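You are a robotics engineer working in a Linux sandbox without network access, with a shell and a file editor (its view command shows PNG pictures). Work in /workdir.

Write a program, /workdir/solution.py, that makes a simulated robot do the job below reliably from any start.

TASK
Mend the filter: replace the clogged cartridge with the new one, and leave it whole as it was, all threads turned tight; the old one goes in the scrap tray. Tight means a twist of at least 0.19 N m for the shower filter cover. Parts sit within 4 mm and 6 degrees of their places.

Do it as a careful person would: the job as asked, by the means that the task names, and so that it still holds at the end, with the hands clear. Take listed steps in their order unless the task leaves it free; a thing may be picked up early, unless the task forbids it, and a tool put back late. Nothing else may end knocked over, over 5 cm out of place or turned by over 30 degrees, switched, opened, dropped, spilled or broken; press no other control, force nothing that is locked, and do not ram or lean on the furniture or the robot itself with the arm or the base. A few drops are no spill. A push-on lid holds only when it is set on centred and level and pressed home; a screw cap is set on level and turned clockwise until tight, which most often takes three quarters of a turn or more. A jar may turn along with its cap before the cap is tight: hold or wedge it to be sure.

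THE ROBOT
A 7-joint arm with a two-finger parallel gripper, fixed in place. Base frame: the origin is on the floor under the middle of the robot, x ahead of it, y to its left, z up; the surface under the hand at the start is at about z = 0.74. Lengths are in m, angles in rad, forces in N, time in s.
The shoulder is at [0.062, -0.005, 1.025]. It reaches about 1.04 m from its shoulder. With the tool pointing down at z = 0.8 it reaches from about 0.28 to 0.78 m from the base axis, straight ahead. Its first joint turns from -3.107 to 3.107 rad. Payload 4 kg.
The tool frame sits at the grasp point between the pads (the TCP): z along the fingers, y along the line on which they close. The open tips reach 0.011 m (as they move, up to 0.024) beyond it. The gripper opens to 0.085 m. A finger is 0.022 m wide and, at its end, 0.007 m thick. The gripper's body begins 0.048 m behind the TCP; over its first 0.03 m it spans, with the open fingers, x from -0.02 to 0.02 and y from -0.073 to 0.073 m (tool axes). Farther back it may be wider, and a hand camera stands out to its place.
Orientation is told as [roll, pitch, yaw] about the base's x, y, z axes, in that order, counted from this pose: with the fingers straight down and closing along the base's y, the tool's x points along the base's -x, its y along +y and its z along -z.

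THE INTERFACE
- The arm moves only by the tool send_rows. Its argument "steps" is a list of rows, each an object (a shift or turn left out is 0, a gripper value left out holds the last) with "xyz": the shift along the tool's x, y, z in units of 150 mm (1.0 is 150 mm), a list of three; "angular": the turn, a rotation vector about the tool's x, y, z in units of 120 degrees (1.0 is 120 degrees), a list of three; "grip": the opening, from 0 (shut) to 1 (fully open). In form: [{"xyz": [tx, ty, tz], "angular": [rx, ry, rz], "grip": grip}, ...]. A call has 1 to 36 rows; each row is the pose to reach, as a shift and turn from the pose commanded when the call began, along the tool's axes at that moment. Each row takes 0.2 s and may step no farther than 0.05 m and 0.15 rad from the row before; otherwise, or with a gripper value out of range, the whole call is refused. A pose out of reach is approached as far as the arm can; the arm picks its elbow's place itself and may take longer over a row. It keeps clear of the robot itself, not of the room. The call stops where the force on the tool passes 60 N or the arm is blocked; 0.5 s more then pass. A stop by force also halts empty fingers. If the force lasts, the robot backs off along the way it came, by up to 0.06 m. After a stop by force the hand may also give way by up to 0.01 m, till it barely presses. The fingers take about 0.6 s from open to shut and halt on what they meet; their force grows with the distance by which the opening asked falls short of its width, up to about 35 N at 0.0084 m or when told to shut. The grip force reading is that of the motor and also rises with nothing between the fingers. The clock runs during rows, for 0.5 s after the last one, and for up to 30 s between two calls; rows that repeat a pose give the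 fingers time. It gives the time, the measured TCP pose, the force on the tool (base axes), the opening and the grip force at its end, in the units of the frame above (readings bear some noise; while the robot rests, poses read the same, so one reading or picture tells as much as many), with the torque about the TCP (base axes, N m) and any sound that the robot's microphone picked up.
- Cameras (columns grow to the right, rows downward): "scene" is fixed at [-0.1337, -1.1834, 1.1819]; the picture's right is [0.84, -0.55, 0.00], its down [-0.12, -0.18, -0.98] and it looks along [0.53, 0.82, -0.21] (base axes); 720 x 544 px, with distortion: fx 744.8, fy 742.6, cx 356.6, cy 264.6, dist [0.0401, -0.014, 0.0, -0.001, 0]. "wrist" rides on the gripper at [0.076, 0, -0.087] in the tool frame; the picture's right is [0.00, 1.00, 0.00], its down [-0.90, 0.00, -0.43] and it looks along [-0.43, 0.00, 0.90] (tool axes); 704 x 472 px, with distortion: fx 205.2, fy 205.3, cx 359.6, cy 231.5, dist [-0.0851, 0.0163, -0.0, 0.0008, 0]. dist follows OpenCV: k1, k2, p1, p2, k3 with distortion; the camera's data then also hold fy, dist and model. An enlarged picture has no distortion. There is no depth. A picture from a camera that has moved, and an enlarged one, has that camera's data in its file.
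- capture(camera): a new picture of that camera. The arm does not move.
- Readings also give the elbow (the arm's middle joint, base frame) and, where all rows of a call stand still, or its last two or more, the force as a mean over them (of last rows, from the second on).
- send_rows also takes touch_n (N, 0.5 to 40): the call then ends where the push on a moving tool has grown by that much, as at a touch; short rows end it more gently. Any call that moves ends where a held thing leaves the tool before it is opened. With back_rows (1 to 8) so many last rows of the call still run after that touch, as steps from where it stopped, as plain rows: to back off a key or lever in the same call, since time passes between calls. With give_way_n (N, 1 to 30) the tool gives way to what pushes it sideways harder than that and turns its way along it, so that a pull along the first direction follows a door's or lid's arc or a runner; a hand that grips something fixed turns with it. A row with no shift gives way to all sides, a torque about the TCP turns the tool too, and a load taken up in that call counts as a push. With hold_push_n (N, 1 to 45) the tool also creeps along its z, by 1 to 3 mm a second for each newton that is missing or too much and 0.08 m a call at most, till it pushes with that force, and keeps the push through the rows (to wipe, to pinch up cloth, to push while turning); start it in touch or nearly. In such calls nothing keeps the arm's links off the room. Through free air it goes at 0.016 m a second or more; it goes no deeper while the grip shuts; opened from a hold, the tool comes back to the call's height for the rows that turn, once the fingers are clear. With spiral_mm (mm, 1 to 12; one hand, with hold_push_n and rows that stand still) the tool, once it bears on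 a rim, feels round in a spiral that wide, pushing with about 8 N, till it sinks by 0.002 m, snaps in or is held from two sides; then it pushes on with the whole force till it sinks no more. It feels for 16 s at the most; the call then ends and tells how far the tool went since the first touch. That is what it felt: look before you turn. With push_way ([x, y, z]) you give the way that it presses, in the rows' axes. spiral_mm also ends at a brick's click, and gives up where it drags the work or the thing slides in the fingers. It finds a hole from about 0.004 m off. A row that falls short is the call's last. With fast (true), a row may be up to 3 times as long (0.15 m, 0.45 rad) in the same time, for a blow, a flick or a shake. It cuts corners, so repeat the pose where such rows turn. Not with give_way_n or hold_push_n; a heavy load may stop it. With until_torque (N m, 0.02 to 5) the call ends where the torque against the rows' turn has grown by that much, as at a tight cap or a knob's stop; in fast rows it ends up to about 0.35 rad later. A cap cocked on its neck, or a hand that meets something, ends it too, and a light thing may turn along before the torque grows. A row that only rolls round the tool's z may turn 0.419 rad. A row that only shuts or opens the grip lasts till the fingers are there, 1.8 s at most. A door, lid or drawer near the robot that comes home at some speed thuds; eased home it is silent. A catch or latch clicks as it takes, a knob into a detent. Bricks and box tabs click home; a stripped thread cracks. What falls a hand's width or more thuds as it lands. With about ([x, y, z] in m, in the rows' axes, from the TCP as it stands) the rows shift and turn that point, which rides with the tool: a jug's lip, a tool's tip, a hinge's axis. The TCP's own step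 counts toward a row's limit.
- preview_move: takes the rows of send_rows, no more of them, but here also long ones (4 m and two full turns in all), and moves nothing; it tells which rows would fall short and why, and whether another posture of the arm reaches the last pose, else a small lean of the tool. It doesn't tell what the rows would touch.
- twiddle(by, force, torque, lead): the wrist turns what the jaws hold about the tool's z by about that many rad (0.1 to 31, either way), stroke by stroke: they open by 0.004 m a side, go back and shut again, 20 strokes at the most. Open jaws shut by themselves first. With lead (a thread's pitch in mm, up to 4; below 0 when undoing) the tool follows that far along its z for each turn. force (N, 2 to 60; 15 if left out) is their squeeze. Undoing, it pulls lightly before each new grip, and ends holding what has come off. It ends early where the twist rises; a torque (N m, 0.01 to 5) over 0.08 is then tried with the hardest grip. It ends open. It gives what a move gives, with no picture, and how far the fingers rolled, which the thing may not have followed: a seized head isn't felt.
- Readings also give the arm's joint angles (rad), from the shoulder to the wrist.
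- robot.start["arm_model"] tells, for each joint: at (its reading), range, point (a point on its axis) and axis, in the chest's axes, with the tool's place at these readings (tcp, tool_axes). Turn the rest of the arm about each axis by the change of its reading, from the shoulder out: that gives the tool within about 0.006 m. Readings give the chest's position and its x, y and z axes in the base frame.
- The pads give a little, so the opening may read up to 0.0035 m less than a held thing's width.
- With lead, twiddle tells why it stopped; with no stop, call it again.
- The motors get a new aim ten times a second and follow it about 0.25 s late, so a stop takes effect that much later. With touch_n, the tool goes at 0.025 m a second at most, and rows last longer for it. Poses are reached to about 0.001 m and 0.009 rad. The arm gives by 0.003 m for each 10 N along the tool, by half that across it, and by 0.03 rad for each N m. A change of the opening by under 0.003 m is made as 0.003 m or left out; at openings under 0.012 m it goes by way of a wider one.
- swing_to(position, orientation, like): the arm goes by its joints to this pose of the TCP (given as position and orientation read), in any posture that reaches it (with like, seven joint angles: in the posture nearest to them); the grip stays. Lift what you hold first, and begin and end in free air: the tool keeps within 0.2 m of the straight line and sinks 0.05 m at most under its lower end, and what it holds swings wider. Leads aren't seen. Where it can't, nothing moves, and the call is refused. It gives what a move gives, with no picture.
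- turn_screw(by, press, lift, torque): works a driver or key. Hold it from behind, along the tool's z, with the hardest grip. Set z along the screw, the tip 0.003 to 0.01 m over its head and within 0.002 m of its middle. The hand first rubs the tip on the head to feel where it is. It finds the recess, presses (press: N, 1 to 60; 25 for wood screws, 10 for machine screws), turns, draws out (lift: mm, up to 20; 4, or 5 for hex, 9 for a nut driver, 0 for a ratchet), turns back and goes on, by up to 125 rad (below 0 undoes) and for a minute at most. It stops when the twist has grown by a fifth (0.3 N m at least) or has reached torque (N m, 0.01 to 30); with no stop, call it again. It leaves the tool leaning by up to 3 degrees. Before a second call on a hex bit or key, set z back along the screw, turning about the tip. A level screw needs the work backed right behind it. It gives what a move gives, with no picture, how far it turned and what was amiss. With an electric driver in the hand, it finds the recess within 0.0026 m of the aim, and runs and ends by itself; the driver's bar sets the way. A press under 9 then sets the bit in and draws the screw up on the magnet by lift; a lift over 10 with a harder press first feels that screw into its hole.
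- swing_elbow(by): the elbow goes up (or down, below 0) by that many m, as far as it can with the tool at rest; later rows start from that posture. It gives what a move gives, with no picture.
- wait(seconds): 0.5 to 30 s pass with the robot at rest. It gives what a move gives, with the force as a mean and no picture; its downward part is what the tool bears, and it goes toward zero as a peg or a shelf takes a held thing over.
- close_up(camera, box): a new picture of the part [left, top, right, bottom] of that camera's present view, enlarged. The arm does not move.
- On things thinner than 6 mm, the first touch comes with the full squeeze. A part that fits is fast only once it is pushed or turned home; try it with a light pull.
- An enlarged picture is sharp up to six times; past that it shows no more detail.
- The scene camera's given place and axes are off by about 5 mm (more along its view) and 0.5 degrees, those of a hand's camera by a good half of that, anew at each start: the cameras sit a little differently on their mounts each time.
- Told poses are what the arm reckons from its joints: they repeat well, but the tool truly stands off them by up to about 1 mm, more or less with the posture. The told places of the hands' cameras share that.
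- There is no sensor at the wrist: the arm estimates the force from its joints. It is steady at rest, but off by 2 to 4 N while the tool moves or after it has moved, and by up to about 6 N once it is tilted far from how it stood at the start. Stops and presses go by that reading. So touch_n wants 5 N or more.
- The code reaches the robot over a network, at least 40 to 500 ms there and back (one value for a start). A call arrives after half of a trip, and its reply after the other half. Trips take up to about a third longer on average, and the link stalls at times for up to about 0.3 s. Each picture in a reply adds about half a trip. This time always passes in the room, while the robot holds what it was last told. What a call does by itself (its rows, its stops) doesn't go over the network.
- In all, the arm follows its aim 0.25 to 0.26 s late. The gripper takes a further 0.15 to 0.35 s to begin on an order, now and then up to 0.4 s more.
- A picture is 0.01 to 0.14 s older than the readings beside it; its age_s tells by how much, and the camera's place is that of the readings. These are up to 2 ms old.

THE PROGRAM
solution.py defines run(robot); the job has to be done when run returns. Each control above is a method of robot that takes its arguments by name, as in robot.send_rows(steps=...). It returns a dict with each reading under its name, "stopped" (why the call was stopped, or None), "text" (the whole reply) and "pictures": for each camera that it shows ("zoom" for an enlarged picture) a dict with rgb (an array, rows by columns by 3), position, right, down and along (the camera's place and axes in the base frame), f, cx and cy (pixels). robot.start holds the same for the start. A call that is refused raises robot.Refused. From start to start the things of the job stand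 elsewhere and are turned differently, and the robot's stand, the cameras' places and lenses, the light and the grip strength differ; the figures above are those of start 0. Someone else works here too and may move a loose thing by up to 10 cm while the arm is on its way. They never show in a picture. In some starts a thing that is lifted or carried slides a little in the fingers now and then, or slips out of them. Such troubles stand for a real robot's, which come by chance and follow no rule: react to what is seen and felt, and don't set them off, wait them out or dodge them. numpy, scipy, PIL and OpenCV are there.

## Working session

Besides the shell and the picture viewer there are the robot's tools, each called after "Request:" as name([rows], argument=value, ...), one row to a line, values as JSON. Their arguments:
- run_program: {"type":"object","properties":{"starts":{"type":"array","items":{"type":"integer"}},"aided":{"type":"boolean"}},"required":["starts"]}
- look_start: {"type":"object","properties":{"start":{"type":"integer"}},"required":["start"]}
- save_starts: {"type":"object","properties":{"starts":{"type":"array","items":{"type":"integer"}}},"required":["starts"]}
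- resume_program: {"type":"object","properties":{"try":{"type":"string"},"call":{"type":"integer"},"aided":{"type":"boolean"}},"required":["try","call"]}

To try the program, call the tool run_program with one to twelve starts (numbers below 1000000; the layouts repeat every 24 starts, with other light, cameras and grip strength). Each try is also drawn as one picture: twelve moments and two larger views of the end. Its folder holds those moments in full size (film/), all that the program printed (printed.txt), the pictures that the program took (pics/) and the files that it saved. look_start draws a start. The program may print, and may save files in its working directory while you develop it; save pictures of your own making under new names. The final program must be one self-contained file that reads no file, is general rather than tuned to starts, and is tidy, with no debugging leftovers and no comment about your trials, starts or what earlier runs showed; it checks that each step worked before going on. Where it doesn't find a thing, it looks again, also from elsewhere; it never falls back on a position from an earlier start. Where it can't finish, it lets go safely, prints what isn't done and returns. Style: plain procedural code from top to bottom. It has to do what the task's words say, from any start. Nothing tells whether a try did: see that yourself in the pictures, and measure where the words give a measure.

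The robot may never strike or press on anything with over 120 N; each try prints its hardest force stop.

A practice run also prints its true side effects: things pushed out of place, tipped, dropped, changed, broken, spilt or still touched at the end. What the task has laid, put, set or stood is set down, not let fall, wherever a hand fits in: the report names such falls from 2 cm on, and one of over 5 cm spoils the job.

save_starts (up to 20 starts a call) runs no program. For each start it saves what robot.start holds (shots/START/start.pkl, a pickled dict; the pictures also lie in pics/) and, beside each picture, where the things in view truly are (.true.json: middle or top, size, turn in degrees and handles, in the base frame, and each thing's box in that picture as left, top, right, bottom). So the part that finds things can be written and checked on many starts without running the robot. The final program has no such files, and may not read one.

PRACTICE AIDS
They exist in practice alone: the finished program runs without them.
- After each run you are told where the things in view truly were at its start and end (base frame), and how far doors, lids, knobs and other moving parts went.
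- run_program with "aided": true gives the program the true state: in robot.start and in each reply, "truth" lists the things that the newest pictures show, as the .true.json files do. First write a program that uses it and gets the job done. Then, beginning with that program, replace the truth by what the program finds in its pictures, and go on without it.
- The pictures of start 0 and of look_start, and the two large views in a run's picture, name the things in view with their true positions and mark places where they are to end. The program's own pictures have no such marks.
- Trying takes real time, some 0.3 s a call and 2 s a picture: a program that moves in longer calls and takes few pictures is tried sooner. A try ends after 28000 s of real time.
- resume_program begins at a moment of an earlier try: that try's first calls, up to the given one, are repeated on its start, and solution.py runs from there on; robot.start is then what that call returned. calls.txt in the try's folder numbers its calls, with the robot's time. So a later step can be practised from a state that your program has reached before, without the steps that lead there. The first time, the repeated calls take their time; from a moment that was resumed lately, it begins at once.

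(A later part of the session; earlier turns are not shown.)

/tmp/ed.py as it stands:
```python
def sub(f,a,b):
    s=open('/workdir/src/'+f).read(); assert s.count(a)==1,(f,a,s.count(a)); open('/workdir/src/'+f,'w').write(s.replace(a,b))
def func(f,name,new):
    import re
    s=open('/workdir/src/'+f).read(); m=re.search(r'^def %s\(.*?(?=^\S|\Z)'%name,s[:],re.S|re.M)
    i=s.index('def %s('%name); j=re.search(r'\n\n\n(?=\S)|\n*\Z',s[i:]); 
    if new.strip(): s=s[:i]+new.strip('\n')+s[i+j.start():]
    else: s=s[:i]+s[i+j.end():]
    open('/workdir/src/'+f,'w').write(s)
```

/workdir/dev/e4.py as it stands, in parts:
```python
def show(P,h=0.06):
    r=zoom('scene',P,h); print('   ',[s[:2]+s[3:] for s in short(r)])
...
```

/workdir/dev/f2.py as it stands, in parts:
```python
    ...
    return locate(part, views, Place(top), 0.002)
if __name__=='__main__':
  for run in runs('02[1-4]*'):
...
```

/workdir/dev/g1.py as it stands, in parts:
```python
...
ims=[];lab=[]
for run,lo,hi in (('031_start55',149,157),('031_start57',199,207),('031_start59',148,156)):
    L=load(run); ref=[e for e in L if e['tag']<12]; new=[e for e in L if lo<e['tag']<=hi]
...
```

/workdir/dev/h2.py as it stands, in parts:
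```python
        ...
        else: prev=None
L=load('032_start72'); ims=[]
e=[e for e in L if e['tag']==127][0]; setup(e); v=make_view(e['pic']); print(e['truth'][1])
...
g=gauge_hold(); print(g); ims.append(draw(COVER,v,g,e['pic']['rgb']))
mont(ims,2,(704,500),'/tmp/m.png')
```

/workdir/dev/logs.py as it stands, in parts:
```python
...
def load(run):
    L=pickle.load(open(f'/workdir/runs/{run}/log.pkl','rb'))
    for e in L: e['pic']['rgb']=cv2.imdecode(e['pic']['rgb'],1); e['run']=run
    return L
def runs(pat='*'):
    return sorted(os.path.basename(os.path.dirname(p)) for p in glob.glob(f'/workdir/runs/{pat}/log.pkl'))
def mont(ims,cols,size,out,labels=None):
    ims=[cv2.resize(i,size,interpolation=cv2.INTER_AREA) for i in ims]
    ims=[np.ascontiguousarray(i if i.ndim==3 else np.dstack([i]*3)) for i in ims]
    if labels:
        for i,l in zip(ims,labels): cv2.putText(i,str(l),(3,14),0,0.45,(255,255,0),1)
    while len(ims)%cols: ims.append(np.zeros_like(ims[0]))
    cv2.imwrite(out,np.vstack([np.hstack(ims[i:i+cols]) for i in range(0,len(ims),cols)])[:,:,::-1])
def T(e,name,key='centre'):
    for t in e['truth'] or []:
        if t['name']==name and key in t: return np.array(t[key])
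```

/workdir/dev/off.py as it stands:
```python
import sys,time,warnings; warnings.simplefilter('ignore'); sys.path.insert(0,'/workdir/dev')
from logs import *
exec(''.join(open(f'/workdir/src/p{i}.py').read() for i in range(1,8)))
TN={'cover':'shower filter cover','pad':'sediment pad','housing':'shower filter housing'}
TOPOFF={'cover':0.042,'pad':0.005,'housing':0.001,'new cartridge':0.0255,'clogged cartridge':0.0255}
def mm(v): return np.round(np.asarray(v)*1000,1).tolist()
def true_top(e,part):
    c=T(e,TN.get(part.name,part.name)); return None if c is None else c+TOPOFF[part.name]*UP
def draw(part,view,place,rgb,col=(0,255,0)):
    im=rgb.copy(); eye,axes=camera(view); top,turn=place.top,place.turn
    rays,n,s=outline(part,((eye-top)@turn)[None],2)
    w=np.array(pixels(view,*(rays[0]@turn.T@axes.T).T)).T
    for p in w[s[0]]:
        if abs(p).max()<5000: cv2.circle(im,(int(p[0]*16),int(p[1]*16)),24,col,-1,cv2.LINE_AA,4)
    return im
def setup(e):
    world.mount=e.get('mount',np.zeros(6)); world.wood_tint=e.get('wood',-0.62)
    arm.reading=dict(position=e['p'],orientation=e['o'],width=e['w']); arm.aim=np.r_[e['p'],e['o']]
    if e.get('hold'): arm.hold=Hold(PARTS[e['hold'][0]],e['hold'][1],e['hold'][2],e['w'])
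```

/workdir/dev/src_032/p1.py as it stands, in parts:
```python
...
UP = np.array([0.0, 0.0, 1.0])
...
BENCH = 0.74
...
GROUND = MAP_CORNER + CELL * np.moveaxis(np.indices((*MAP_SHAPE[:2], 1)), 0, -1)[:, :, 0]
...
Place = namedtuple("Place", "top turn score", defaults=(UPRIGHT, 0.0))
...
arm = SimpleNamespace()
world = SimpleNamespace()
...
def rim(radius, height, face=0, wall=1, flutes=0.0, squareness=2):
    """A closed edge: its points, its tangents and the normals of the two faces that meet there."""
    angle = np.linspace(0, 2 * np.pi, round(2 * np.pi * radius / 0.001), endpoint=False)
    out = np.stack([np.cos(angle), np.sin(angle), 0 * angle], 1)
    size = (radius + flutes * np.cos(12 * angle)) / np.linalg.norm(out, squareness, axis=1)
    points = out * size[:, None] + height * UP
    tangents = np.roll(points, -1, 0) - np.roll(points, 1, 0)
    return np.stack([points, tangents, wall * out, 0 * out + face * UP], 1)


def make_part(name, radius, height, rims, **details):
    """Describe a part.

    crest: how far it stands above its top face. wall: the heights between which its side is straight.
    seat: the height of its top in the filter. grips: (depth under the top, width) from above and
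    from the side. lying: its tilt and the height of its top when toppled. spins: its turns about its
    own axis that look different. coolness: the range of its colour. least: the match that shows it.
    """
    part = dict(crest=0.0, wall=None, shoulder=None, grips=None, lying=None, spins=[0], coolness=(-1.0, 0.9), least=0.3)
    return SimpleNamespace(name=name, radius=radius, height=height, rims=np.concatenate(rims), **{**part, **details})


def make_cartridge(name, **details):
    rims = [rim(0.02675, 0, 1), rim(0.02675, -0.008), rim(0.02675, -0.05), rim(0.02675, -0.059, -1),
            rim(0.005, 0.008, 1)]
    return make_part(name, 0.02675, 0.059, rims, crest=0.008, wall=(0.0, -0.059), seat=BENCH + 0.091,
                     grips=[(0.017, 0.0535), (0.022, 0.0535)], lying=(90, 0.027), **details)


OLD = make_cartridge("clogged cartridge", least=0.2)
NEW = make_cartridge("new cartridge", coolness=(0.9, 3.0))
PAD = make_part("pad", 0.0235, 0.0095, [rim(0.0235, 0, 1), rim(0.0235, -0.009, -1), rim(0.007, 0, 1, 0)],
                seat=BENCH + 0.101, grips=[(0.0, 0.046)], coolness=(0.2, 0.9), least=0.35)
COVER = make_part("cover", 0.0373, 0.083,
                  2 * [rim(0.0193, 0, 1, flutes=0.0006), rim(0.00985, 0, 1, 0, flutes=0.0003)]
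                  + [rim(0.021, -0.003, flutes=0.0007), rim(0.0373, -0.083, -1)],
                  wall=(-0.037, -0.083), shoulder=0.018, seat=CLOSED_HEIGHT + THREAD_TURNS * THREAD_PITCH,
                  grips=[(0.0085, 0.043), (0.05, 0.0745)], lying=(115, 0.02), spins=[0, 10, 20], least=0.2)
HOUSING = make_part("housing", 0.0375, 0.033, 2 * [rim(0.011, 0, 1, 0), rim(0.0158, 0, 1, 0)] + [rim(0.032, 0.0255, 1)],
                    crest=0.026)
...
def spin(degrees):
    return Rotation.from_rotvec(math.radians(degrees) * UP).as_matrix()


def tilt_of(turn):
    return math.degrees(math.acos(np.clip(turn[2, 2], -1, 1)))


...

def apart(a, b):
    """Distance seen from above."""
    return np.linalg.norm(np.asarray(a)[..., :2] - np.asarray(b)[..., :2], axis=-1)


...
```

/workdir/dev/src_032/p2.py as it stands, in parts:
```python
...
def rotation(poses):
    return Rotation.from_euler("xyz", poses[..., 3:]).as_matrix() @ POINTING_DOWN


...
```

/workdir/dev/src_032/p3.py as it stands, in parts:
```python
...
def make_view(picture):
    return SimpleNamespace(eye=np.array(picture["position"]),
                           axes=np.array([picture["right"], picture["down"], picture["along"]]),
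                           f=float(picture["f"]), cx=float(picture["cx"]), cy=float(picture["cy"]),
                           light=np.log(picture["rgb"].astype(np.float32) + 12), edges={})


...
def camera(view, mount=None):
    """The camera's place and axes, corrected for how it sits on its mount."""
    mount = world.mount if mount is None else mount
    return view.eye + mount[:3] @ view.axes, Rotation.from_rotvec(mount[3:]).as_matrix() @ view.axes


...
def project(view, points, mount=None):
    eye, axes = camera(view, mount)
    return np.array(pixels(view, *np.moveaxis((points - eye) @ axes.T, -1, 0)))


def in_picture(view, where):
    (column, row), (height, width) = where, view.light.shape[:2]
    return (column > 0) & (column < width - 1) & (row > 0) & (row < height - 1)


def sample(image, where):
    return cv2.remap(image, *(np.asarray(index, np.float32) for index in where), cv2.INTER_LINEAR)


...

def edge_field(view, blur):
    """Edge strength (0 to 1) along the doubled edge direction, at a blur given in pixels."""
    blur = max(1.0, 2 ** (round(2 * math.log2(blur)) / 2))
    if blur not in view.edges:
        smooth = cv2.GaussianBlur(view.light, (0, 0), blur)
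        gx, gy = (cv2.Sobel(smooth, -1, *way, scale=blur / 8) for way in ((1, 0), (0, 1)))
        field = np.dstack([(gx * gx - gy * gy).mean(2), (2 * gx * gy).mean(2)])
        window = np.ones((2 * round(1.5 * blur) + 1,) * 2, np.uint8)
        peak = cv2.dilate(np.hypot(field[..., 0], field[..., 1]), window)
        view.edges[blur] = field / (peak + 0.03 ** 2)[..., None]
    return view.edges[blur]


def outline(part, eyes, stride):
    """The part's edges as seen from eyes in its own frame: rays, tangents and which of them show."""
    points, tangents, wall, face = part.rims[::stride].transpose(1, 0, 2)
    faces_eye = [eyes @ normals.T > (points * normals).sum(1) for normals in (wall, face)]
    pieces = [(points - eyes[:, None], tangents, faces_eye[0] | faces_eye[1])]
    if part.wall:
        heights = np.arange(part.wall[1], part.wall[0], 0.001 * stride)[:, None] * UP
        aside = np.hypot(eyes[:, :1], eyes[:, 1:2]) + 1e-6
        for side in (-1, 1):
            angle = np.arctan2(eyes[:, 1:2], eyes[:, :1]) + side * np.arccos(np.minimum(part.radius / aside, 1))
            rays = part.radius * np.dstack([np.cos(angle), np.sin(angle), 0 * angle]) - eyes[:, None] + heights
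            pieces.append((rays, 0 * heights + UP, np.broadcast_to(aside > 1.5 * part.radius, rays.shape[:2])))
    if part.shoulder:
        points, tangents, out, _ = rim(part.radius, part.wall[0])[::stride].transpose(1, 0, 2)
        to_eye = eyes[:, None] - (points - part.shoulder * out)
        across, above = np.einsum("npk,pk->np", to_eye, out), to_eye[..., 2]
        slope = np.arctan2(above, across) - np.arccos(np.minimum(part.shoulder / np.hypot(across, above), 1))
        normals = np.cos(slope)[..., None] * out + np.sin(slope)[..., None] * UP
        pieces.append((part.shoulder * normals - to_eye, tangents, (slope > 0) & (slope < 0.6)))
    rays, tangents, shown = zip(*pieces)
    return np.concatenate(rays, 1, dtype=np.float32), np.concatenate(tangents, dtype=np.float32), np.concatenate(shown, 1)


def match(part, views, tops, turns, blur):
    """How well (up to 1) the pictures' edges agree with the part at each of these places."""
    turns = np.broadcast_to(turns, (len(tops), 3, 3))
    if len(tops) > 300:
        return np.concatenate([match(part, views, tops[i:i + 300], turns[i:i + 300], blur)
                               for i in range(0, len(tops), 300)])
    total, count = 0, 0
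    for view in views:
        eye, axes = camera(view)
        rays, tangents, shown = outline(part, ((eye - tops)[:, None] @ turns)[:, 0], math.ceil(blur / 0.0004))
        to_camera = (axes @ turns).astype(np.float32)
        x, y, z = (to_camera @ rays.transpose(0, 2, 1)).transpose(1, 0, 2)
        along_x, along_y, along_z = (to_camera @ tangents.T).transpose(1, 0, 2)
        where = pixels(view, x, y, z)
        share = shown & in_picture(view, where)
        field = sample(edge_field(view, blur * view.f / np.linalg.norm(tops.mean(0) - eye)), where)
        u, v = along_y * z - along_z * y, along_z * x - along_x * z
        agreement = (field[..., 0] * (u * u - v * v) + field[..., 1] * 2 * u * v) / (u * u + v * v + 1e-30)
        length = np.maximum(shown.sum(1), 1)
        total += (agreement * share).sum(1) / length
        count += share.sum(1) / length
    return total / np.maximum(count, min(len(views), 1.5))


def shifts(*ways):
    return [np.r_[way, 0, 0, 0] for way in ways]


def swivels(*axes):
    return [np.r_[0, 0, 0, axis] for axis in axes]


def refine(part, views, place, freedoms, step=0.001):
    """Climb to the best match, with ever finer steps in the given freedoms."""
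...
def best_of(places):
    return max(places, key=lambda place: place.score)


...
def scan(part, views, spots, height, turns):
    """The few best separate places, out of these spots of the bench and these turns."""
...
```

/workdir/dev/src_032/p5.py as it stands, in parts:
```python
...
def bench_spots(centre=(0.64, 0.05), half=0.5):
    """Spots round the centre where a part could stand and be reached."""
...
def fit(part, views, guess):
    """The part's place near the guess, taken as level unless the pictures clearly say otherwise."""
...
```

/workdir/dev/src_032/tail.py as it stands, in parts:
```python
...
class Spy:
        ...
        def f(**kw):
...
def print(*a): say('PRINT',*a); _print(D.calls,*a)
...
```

```bash
cd /workdir; cat > /tmp/e1.py <<'E'
exec(open('/tmp/ed.py').read())
sub('p1.py',"""    return np.stack([points, tangents, wall * out, 0 * out + face * UP], 1)""",
"""    tangents /= np.linalg.norm(tangents, axis=1, keepdims=True)
    return np.stack([points, tangents, wall * out, 0 * out + face * UP], 1)""")
sub('p3.py','''    """The part's edges as seen from eyes in its own frame: rays, tangents and which of them show."""
    points, tangents, wall, face = part.rims[::stride].transpose(1, 0, 2)
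    faces_eye = [eyes @ normals.T > (points * normals).sum(1) for normals in (wall, face)]
    pieces = [(points - eyes[:, None], tangents, faces_eye[0] | faces_eye[1])]
''','''    """The part's edges as seen from eyes in its own frame: rays, tangents and how well (0 to 1) they show."""
    points, tangents, wall, face = part.rims[::stride].transpose(1, 0, 2)
    before_wall, before_face = (eyes @ normals.T - (points * normals).sum(1) for normals in (wall, face))
    frontal = np.clip(before_face / np.linalg.norm(eyes, axis=1, keepdims=True) / 0.4, 0, 1)
    pieces = [(points - eyes[:, None], tangents, np.maximum(before_wall > 0, frontal))]
''')
sub('p3.py','''        share = shown & in_picture(view, where)
''','')
sub('p3.py','''        agreement = (field[..., 0] * (u * u - v * v) + field[..., 1] * 2 * u * v) / (u * u + v * v + 1e-30)
        length = np.maximum(shown.sum(1), 1)
        total += (agreement * share).sum(1) / length
        count += share.sum(1) / length
''','''        size = u * u + v * v + 1e-30
        agreement = (field[..., 0] * (u * u - v * v) + field[..., 1] * 2 * u * v) / size
        lengths = shown * np.sqrt(size / (x * x + y * y + z * z))
        shares = lengths * in_picture(view, where) / lengths.sum(1, keepdims=True)
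        total += (agreement * shares).sum(1)
        count += shares.sum(1)
''')
sub('p3.py','''    return np.concatenate(rays, 1, dtype=np.float32), np.concatenate(tangents, dtype=np.float32), np.concatenate(shown, 1)''',
'''    return [np.concatenate(piece, axis, dtype=np.float32) for piece, axis in ((rays, 1), (tangents, 0), (shown, 1))]''')
E
python /tmp/e1.py
sed -i 's#/workdir/src/p{i}.py#{os.environ.get("SRC","/workdir/src")}/p{i}.py#; s#open(f'"'"'{os.environ.get("SRC","/workdir/src")}#open(f'"'"'{SRC}#' dev/off.py; sed -i '2a SRC=os.environ.get("SRC","/workdir/src")' dev/off.py; sed -i 's/for p in w\[s\[0\]\]/for p in w[s[0]>0.2]/' dev/off.py; head -5 dev/off.py
cat > dev/h4.py <<'E'
exec(open('/workdir/dev/off.py').read())
# regular fits and gauges: accuracy and scores
G={}
for run in runs('032*')+runs('027*')[:3]:
    L=load(run)
    for a,e in zip(L,L[1:]):
        if e['tag']<23 or e['p'][2]>1.05: continue
        setup(e); arm.hold=None
        if e['hold']:
            setup(e); part=arm.hold.part; t=true_top(e,part)
            if t is None or abs(arm.hold.lean)>0.05 or abs(e['o'][1])>0.05: continue
            v=make_view(e['pic']); ax=rotation(arm.aim)
            p=best_of(refine(part,[v],Place(t,spin(d)),shifts(*ax.T)+swivels(ax[:,1])) for d in part.spins)
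            G.setdefault(('held',part.name),[]).append(np.r_[mm((p.top-p.turn[:,2]*TOPOFF[part.name]-t+TOPOFF[part.name]*UP)@ax),tilt_of(p.turn),p.score])
        elif e['tag']-a['tag']==3 and a['p'][2]<1.05 and not a['hold']:
            v=make_view(e['pic']); H,W=v.light.shape[:2]; va=make_view(a['pic'])
            for part in (NEW,OLD,PAD,COVER,HOUSING):
                t=true_top(e,part)
                if t is None: continue
                if max(np.abs(project(x,t+part.crest*UP-0.01*UP)-(W/2,H/2)).max() for x in (v,va))>25: continue
                if part is HOUSING and T(e,'sediment pad') is not None and apart(T(e,'sediment pad'),t)<0.02: continue
                p=fit(part,[va,v],Place(t+(0.002,-0.001,0)))
                if p is None: G.setdefault(('none',part.name),[]).append(np.zeros(5)); continue
                G.setdefault(('fit',part.name),[]).append(np.r_[mm(p.top-t),tilt_of(p.turn),p.score])
np.set_printoptions(precision=2,suppress=True,linewidth=200)
for k,g in sorted(G.items()):
    g=np.array(g); print(k,len(g),'med',np.median(g,0),'sd',g.std(0),'min sc %.2f'%g[:,4].min())
E
(SRC=/workdir/dev/src_032 python dev/h4.py > /tmp/a.txt 2>&1 &); time python dev/h4.py; sleep 5; echo OLD; cat /tmp/a.txt
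```

```text
import sys,time,warnings; warnings.simplefilter('ignore'); sys.path.insert(0,'/workdir/dev')
from logs import *
SRC=os.environ.get("SRC","/workdir/src")
exec(''.join(open(f'{SRC}/p{i}.py').read() for i in range(1,8)))
TN={'cover':'shower filter cover','pad':'sediment pad','housing':'shower filter housing'}
('fit', 'clogged cartridge') 23 med [ 0.1  -0.3  -0.6   0.    0.56] sd [0.81 0.76 1.19 1.2  0.08] min sc 0.34
('fit', 'cover') 54 med [-0.15 -0.5  -0.6   0.    0.47] sd [0.86 0.56 0.58 0.   0.02] min sc 0.41
('fit', 'housing') 6 med [ 0.6  -0.2  -0.95  0.    0.68] sd [0.82 0.41 0.64 0.   0.03] min sc 0.63
('fit', 'new cartridge') 20 med [ 0.15 -0.2  -0.5   0.    0.63] sd [0.83 0.59 0.19 0.   0.05] min sc 0.55
('fit', 'pad') 28 med [-0.4   0.3  -0.05  0.    0.51] sd [0.87 0.65 0.58 0.   0.03] min sc 0.45
('held', 'clogged cartridge') 29 med [0.   0.1  0.9  0.54 0.45] sd [0.87 0.92 0.93 0.69 0.04] min sc 0.35
('held', 'cover') 45 med [ 0.   -0.1   0.7   0.19  0.47] sd [0.63 0.97 0.51 0.19 0.05] min sc 0.24
('held', 'new cartridge') 19 med [0.9  0.2  0.9  0.27 0.59] sd [0.64 0.66 0.36 0.2  0.03] min sc 0.52
('held', 'pad') 41 med [ 1.   -0.1   0.2   0.57  0.53] sd [0.78 0.83 0.72 0.73 0.05] min sc 0.45
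('none', 'new cartridge') 13 med [0. 0. 0. 0. 0.] sd [0. 0. 0. 0. 0.] min sc 0.00
OLD
('fit', 'clogged cartridge') 23 med [ 0.1  -0.1  -0.5   0.    0.56] sd [0.92 0.75 1.22 1.51 0.07] min sc 0.34
('fit', 'cover') 54 med [-0.15 -0.45 -0.6   0.    0.47] sd [0.86 0.56 0.57 0.   0.03] min sc 0.41
('fit', 'housing') 6 med [ 0.6  -0.2  -0.95  0.    0.68] sd [0.82 0.41 0.64 0.   0.03] min sc 0.63
('fit', 'new cartridge') 20 med [ 0.15 -0.2  -0.5   0.    0.62] sd [0.83 0.58 0.2  0.   0.05] min sc 0.56
('fit', 'pad') 28 med [-0.4   0.3  -0.15  0.    0.51] sd [0.87 0.61 0.6  0.   0.03] min sc 0.46
('held', 'clogged cartridge') 29 med [0.   0.1  0.8  0.54 0.44] sd [0.83 0.92 0.92 0.68 0.04] min sc 0.35
('held', 'cover') 45 med [ 0.1  -0.1   0.6   0.19  0.47] sd [0.69 0.97 0.52 0.41 0.05] min sc 0.24
('held', 'new cartridge') 19 med [1.   0.2  0.7  0.27 0.58] sd [0.64 0.68 0.34 0.17 0.03] min sc 0.52
('held', 'pad') 41 med [ 1.   -0.1   0.4   0.57  0.52] sd [0.79 0.83 0.76 0.77 0.04] min sc 0.44
('none', 'new cartridge') 13 med [0. 0. 0. 0. 0.] sd [0. 0. 0. 0. 0.] min sc 0.00
real	2m17.156s
user	2m12.916s
sys	0m0.601s
```

```bash
cd /workdir; cat > /tmp/e2.py <<'E'
exec(open('/tmp/ed.py').read())
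# parts
sub('p1.py','''from the side. lying: its tilt and the height of its top when toppled. spins: its turns about its
    own axis that look different. coolness: the range of its colour. least: the match that shows it.
    """
    part = dict(crest=0.0, wall=None, shoulder=None, grips=None, lying=None, spins=[0], coolness=(-1.0, 0.9), least=0.3)''',
'''from the side. toppled: its tilt and the height of its top when it lies, and when it is upside down.
    spins: its turns about its own axis that look different. coolness: the range of its colour.
    least: the match that shows it.
    """
    part = dict(crest=0.0, wall=None, shoulder=None, grips=None, toppled=[], spins=[0], coolness=(-1.0, 0.9), least=0.3)''')
sub('p1.py','lying=(90, 0.027)','toppled=[(90, 0.027), (160, 0.009)]')
sub('p1.py','''lying=(115, 0.02), spins=[0, 10, 20], least=0.2)''','''toppled=[(115, 0.02), (180, 0.0)],
                  spins=[0, 10, 20], least=0.2)''')
sub('p1.py','''def apart(a, b):''','''def middle_of(part, place):
    return place.top - place.turn[:, 2] * part.height / 2


def tilted(tilts, step):
    """Turns by these tilts (degrees), towards every so many degrees round about."""
    ways = [(tilt, way) for tilt in tilts for way in range(0, 360 if tilt % 180 else 1, step)]
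    return Rotation.from_euler("yz", ways, degrees=True).as_matrix()


def apart(a, b):''')
# vision
sub('p3.py','''+ 12), edges={})''','''+ 12), change=None, edges={})''')
func('p3.py','edge_field','''
def note_changes(view, before):
    """From now on, let only those edges of the view count that a like view before did not show."""
    rows, columns = np.indices(view.light.shape[:2])
    eye, axes = camera(view)
    rays = np.dstack([(columns - view.cx) / view.f, (rows - view.cy) / view.f, 1 + 0 * rows]) @ axes
    ground = eye + rays * (BENCH - eye[2]) / rays[..., 2:]
    view.change = view.light - sample(before.light, project(before, ground))


def edges_of(image, blur):
    """The edges as vectors along their doubled direction, and their strength."""
    smooth = cv2.GaussianBlur(image, (0, 0), blur)
    gx, gy = (cv2.Sobel(smooth, -1, *way, scale=blur / 8) for way in ((1, 0), (0, 1)))
    field = np.dstack([(gx * gx - gy * gy).mean(2), (2 * gx * gy).mean(2)])
    return field, np.hypot(field[..., 0], field[..., 1])


def edge_field(view, blur):
    """The view's edges at a blur given in pixels, each scaled by the strongest one near it."""
    blur = max(1.0, 2 ** (round(2 * math.log2(blur)) / 2))
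    if blur not in view.edges:
        field, strength = edges_of(view.light, blur)
        scale = 1 / (cv2.dilate(strength, np.ones((2 * round(1.5 * blur) + 1,) * 2, np.uint8)) + 0.03 ** 2)
        if view.change is not None:
            scale *= np.minimum(edges_of(view.change, blur)[1] / (strength + 1e-9), 1)
        view.edges[blur] = field * scale[..., None]
    return view.edges[blur]
''')
E
python /tmp/e2.py
cat > dev/h5.py <<'E'
exec(open('/workdir/dev/off.py').read())
def prep(run,L,tag):
    ref=[e for e in L if e['tag']<12]; setup([e for e in L if e['tag']>=tag][0]); arm.hold=None
    e0=ref[-1]; world.places={}
    h=[T(e,'shower filter cover') for e in ref if T(e,'shower filter cover') is not None][0]
    world.places['housing']=Place(np.r_[h[:2],BENCH+HOUSING.height]); world.front=h[0]-0.185
    world.fixtures=np.load(f'/workdir/runs/{run}/heights.npy').astype(np.float32)
    world.fixtures[(world.fixtures<BENCH+0.135)&(apart(GROUND,h)<0.07)]=0
    return [make_view(e['pic']) for e in ref]
if __name__=='__main__':
  ims=[];lab=[]
  for run,lo,hi,part in (('031_start55',149,157,COVER),('031_start57',199,207,COVER),('031_start59',148,156,COVER),('031_start54',123,131,COVER),('031_start59',321,325,OLD),('031_start59',263,271,PAD),('032_start72',162,170,COVER),('032_start81',363,371,COVER)):
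    L=load(run); ref=prep(run,L,lo); new=[e for e in L if lo<e['tag']<=hi]
    t=[x for e in new for x in e['truth'] if x['name']==TN.get(part.name,part.name) and 'centre' in x][-1]
    print(run,part.name,'truth',t['centre'],t['tilt'])
    views=[make_view(e['pic']) for e in new]
    for v in views: note_changes(v,min(ref,key=lambda r:np.linalg.norm(r.eye-v.eye)))
    spots=bench_spots(); t0=time.time(); allp=[]
    for tilt,height in [(0,part.height)]+part.toppled:
        ps=scan(part,views,spots[::1 if tilt%180==0 else 2],BENCH+height,tilted([tilt],15 if tilt<150 else 45)); allp+=ps
        print('   ',tilt,['%.2f %s'%(p.score,np.round(mm(p.top-p.turn[:,2]*TOPOFF[part.name]-t['centre'])).astype(int).tolist()) for p in ps],'%.0fs'%(time.time()-t0))
    b=best_of(allp)
    k=np.argsort([np.linalg.norm(project(v,b.top)-(350,300)) for v in views])[0]
    ims.append(draw(part,views[k],b,new[k]['pic']['rgb'])); f=edge_field(views[k],1.5); ims.append((np.hypot(f[...,0],f[...,1])*255).astype(np.uint8)); lab+=[run,'']
  mont(ims,4,(480,322),'/tmp/m.png',lab)
E
python dev/h5.py
```

```text
031_start55 cover truth [0.67, -0.415, 0.778] 116
    0 ['0.11 [1, -33, 3]', '0.09 [54, 351, 3]', '0.08 [-1, -3, 3]', '0.08 [2, 18, 3]'] 3s
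    115 ['0.35 [-1, 2, 0]', '0.23 [6, -26, 0]', '0.22 [9, -21, 0]', '0.17 [14, 62, -2]'] 22s
    180 ['0.19 [-6, 24, 4]', '0.14 [-6, 5, 4]', '0.14 [44, 372, 4]', '0.12 [-2, 72, 4]'] 25s
031_start57 cover truth [0.684, 0.286, 0.781] 180
    0 ['0.13 [12, -8, 0]', '0.13 [-70, -235, 0]', '0.11 [0, 9, 0]', '0.11 [-11, -16, 0]'] 3s
    115 ['0.22 [11, -2, -4]', '0.22 [3, 27, -3]', '0.21 [6, -8, -4]', '0.21 [8, 5, -3]'] 23s
    180 ['0.40 [-2, 0, 1]', '0.20 [-72, -234, 1]', '0.18 [-5, -14, 1]', '0.10 [-8, -48, 1]'] 26s
031_start59 cover truth [0.593, -0.122, 0.778] 116
    0 ['0.09 [-16, 1, 3]', '0.09 [119, 170, 3]', '0.07 [5, 1, 3]', '0.07 [-22, 56, 3]'] 2s
    115 ['0.36 [-2, -1, 0]', '0.19 [-8, -8, 0]', '0.17 [-9, 6, -2]', '0.16 [137, 167, -1]'] 18s
    180 ['0.13 [-12, -10, 4]', '0.13 [115, 174, 4]', '0.13 [127, 154, 4]', '0.11 [-14, 11, 4]'] 19s
031_start54 cover truth [0.544, 0.31, 0.778] 116
    0 ['0.12 [119, -272, 3]', '0.11 [-13, 12, 3]', '0.11 [7, -2, 3]', '0.09 [126, -252, 3]'] 3s
    115 ['0.33 [-2, 2, 0]', '0.24 [142, 54, 0]', '0.23 [100, 69, 0]', '0.22 [-4, 15, 0]'] 24s
    180 ['0.17 [122, -254, 4]', '0.14 [-3, 18, 4]', '0.12 [12, -21, 4]', '0.12 [-7, 2, 4]'] 26s
031_start59 clogged cartridge truth [0.725, 0.177, 0.773] 0
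    0 ['0.37 [-13, -126, 0]', '0.32 [-2, -1, 0]', '0.25 [-90, 10, 0]', '0.18 [-82, -8, 0]'] 1s
    90 ['0.21 [-11, -135, -6]', '0.21 [-14, -130, -6]', '0.20 [-12, -137, -6]', '0.20 [-21, -128, -6]'] 6s
    160 ['0.45 [-6, -134, 0]', '0.30 [-86, -4, 0]', '0.28 [-51, -220, 0]', '0.26 [0, -11, 0]'] 7s
031_start59 pad truth [0.675, -0.046, 0.745] 180
    0 ['0.59 [-2, -1, 0]', '0.20 [-26, 211, 0]', '0.17 [-38, 236, 0]', '0.14 [-48, 252, 0]'] 1s
032_start72 cover truth [0.74, 0.0, 0.782] 0
    0 ['0.40 [-2, 0, -1]', '0.13 [-128, -50, -1]', '0.10 [-128, -67, -1]', '0.09 [-124, -30, -1]'] 3s
    115 ['0.18 [11, -11, -4]', '0.17 [-6, -1, -4]', '0.17 [-86, 380, -4]', '0.17 [-7, -6, -4]'] 25s
    180 ['0.22 [-128, -45, 0]', '0.18 [-6, 12, 0]', '0.14 [-121, -66, 0]', '0.13 [-6, -18, 0]'] 28s
032_start81 cover truth [0.707, 0.159, 0.782] 0
    0 ['0.39 [-2, 0, -1]', '0.13 [-92, -126, -1]', '0.13 [-95, -101, -1]', '0.12 [-84, 207, -1]'] 3s
    115 ['0.27 [-107, 321, -4]', '0.20 [-3, 4, -4]', '0.19 [-93, -132, -4]', '0.18 [-9, 3, -4]'] 26s
    180 ['0.23 [-88, -107, 0]', '0.16 [-91, 202, 0]', '0.15 [-6, -1, 0]', '0.15 [-13, 18, 0]'] 29s
```

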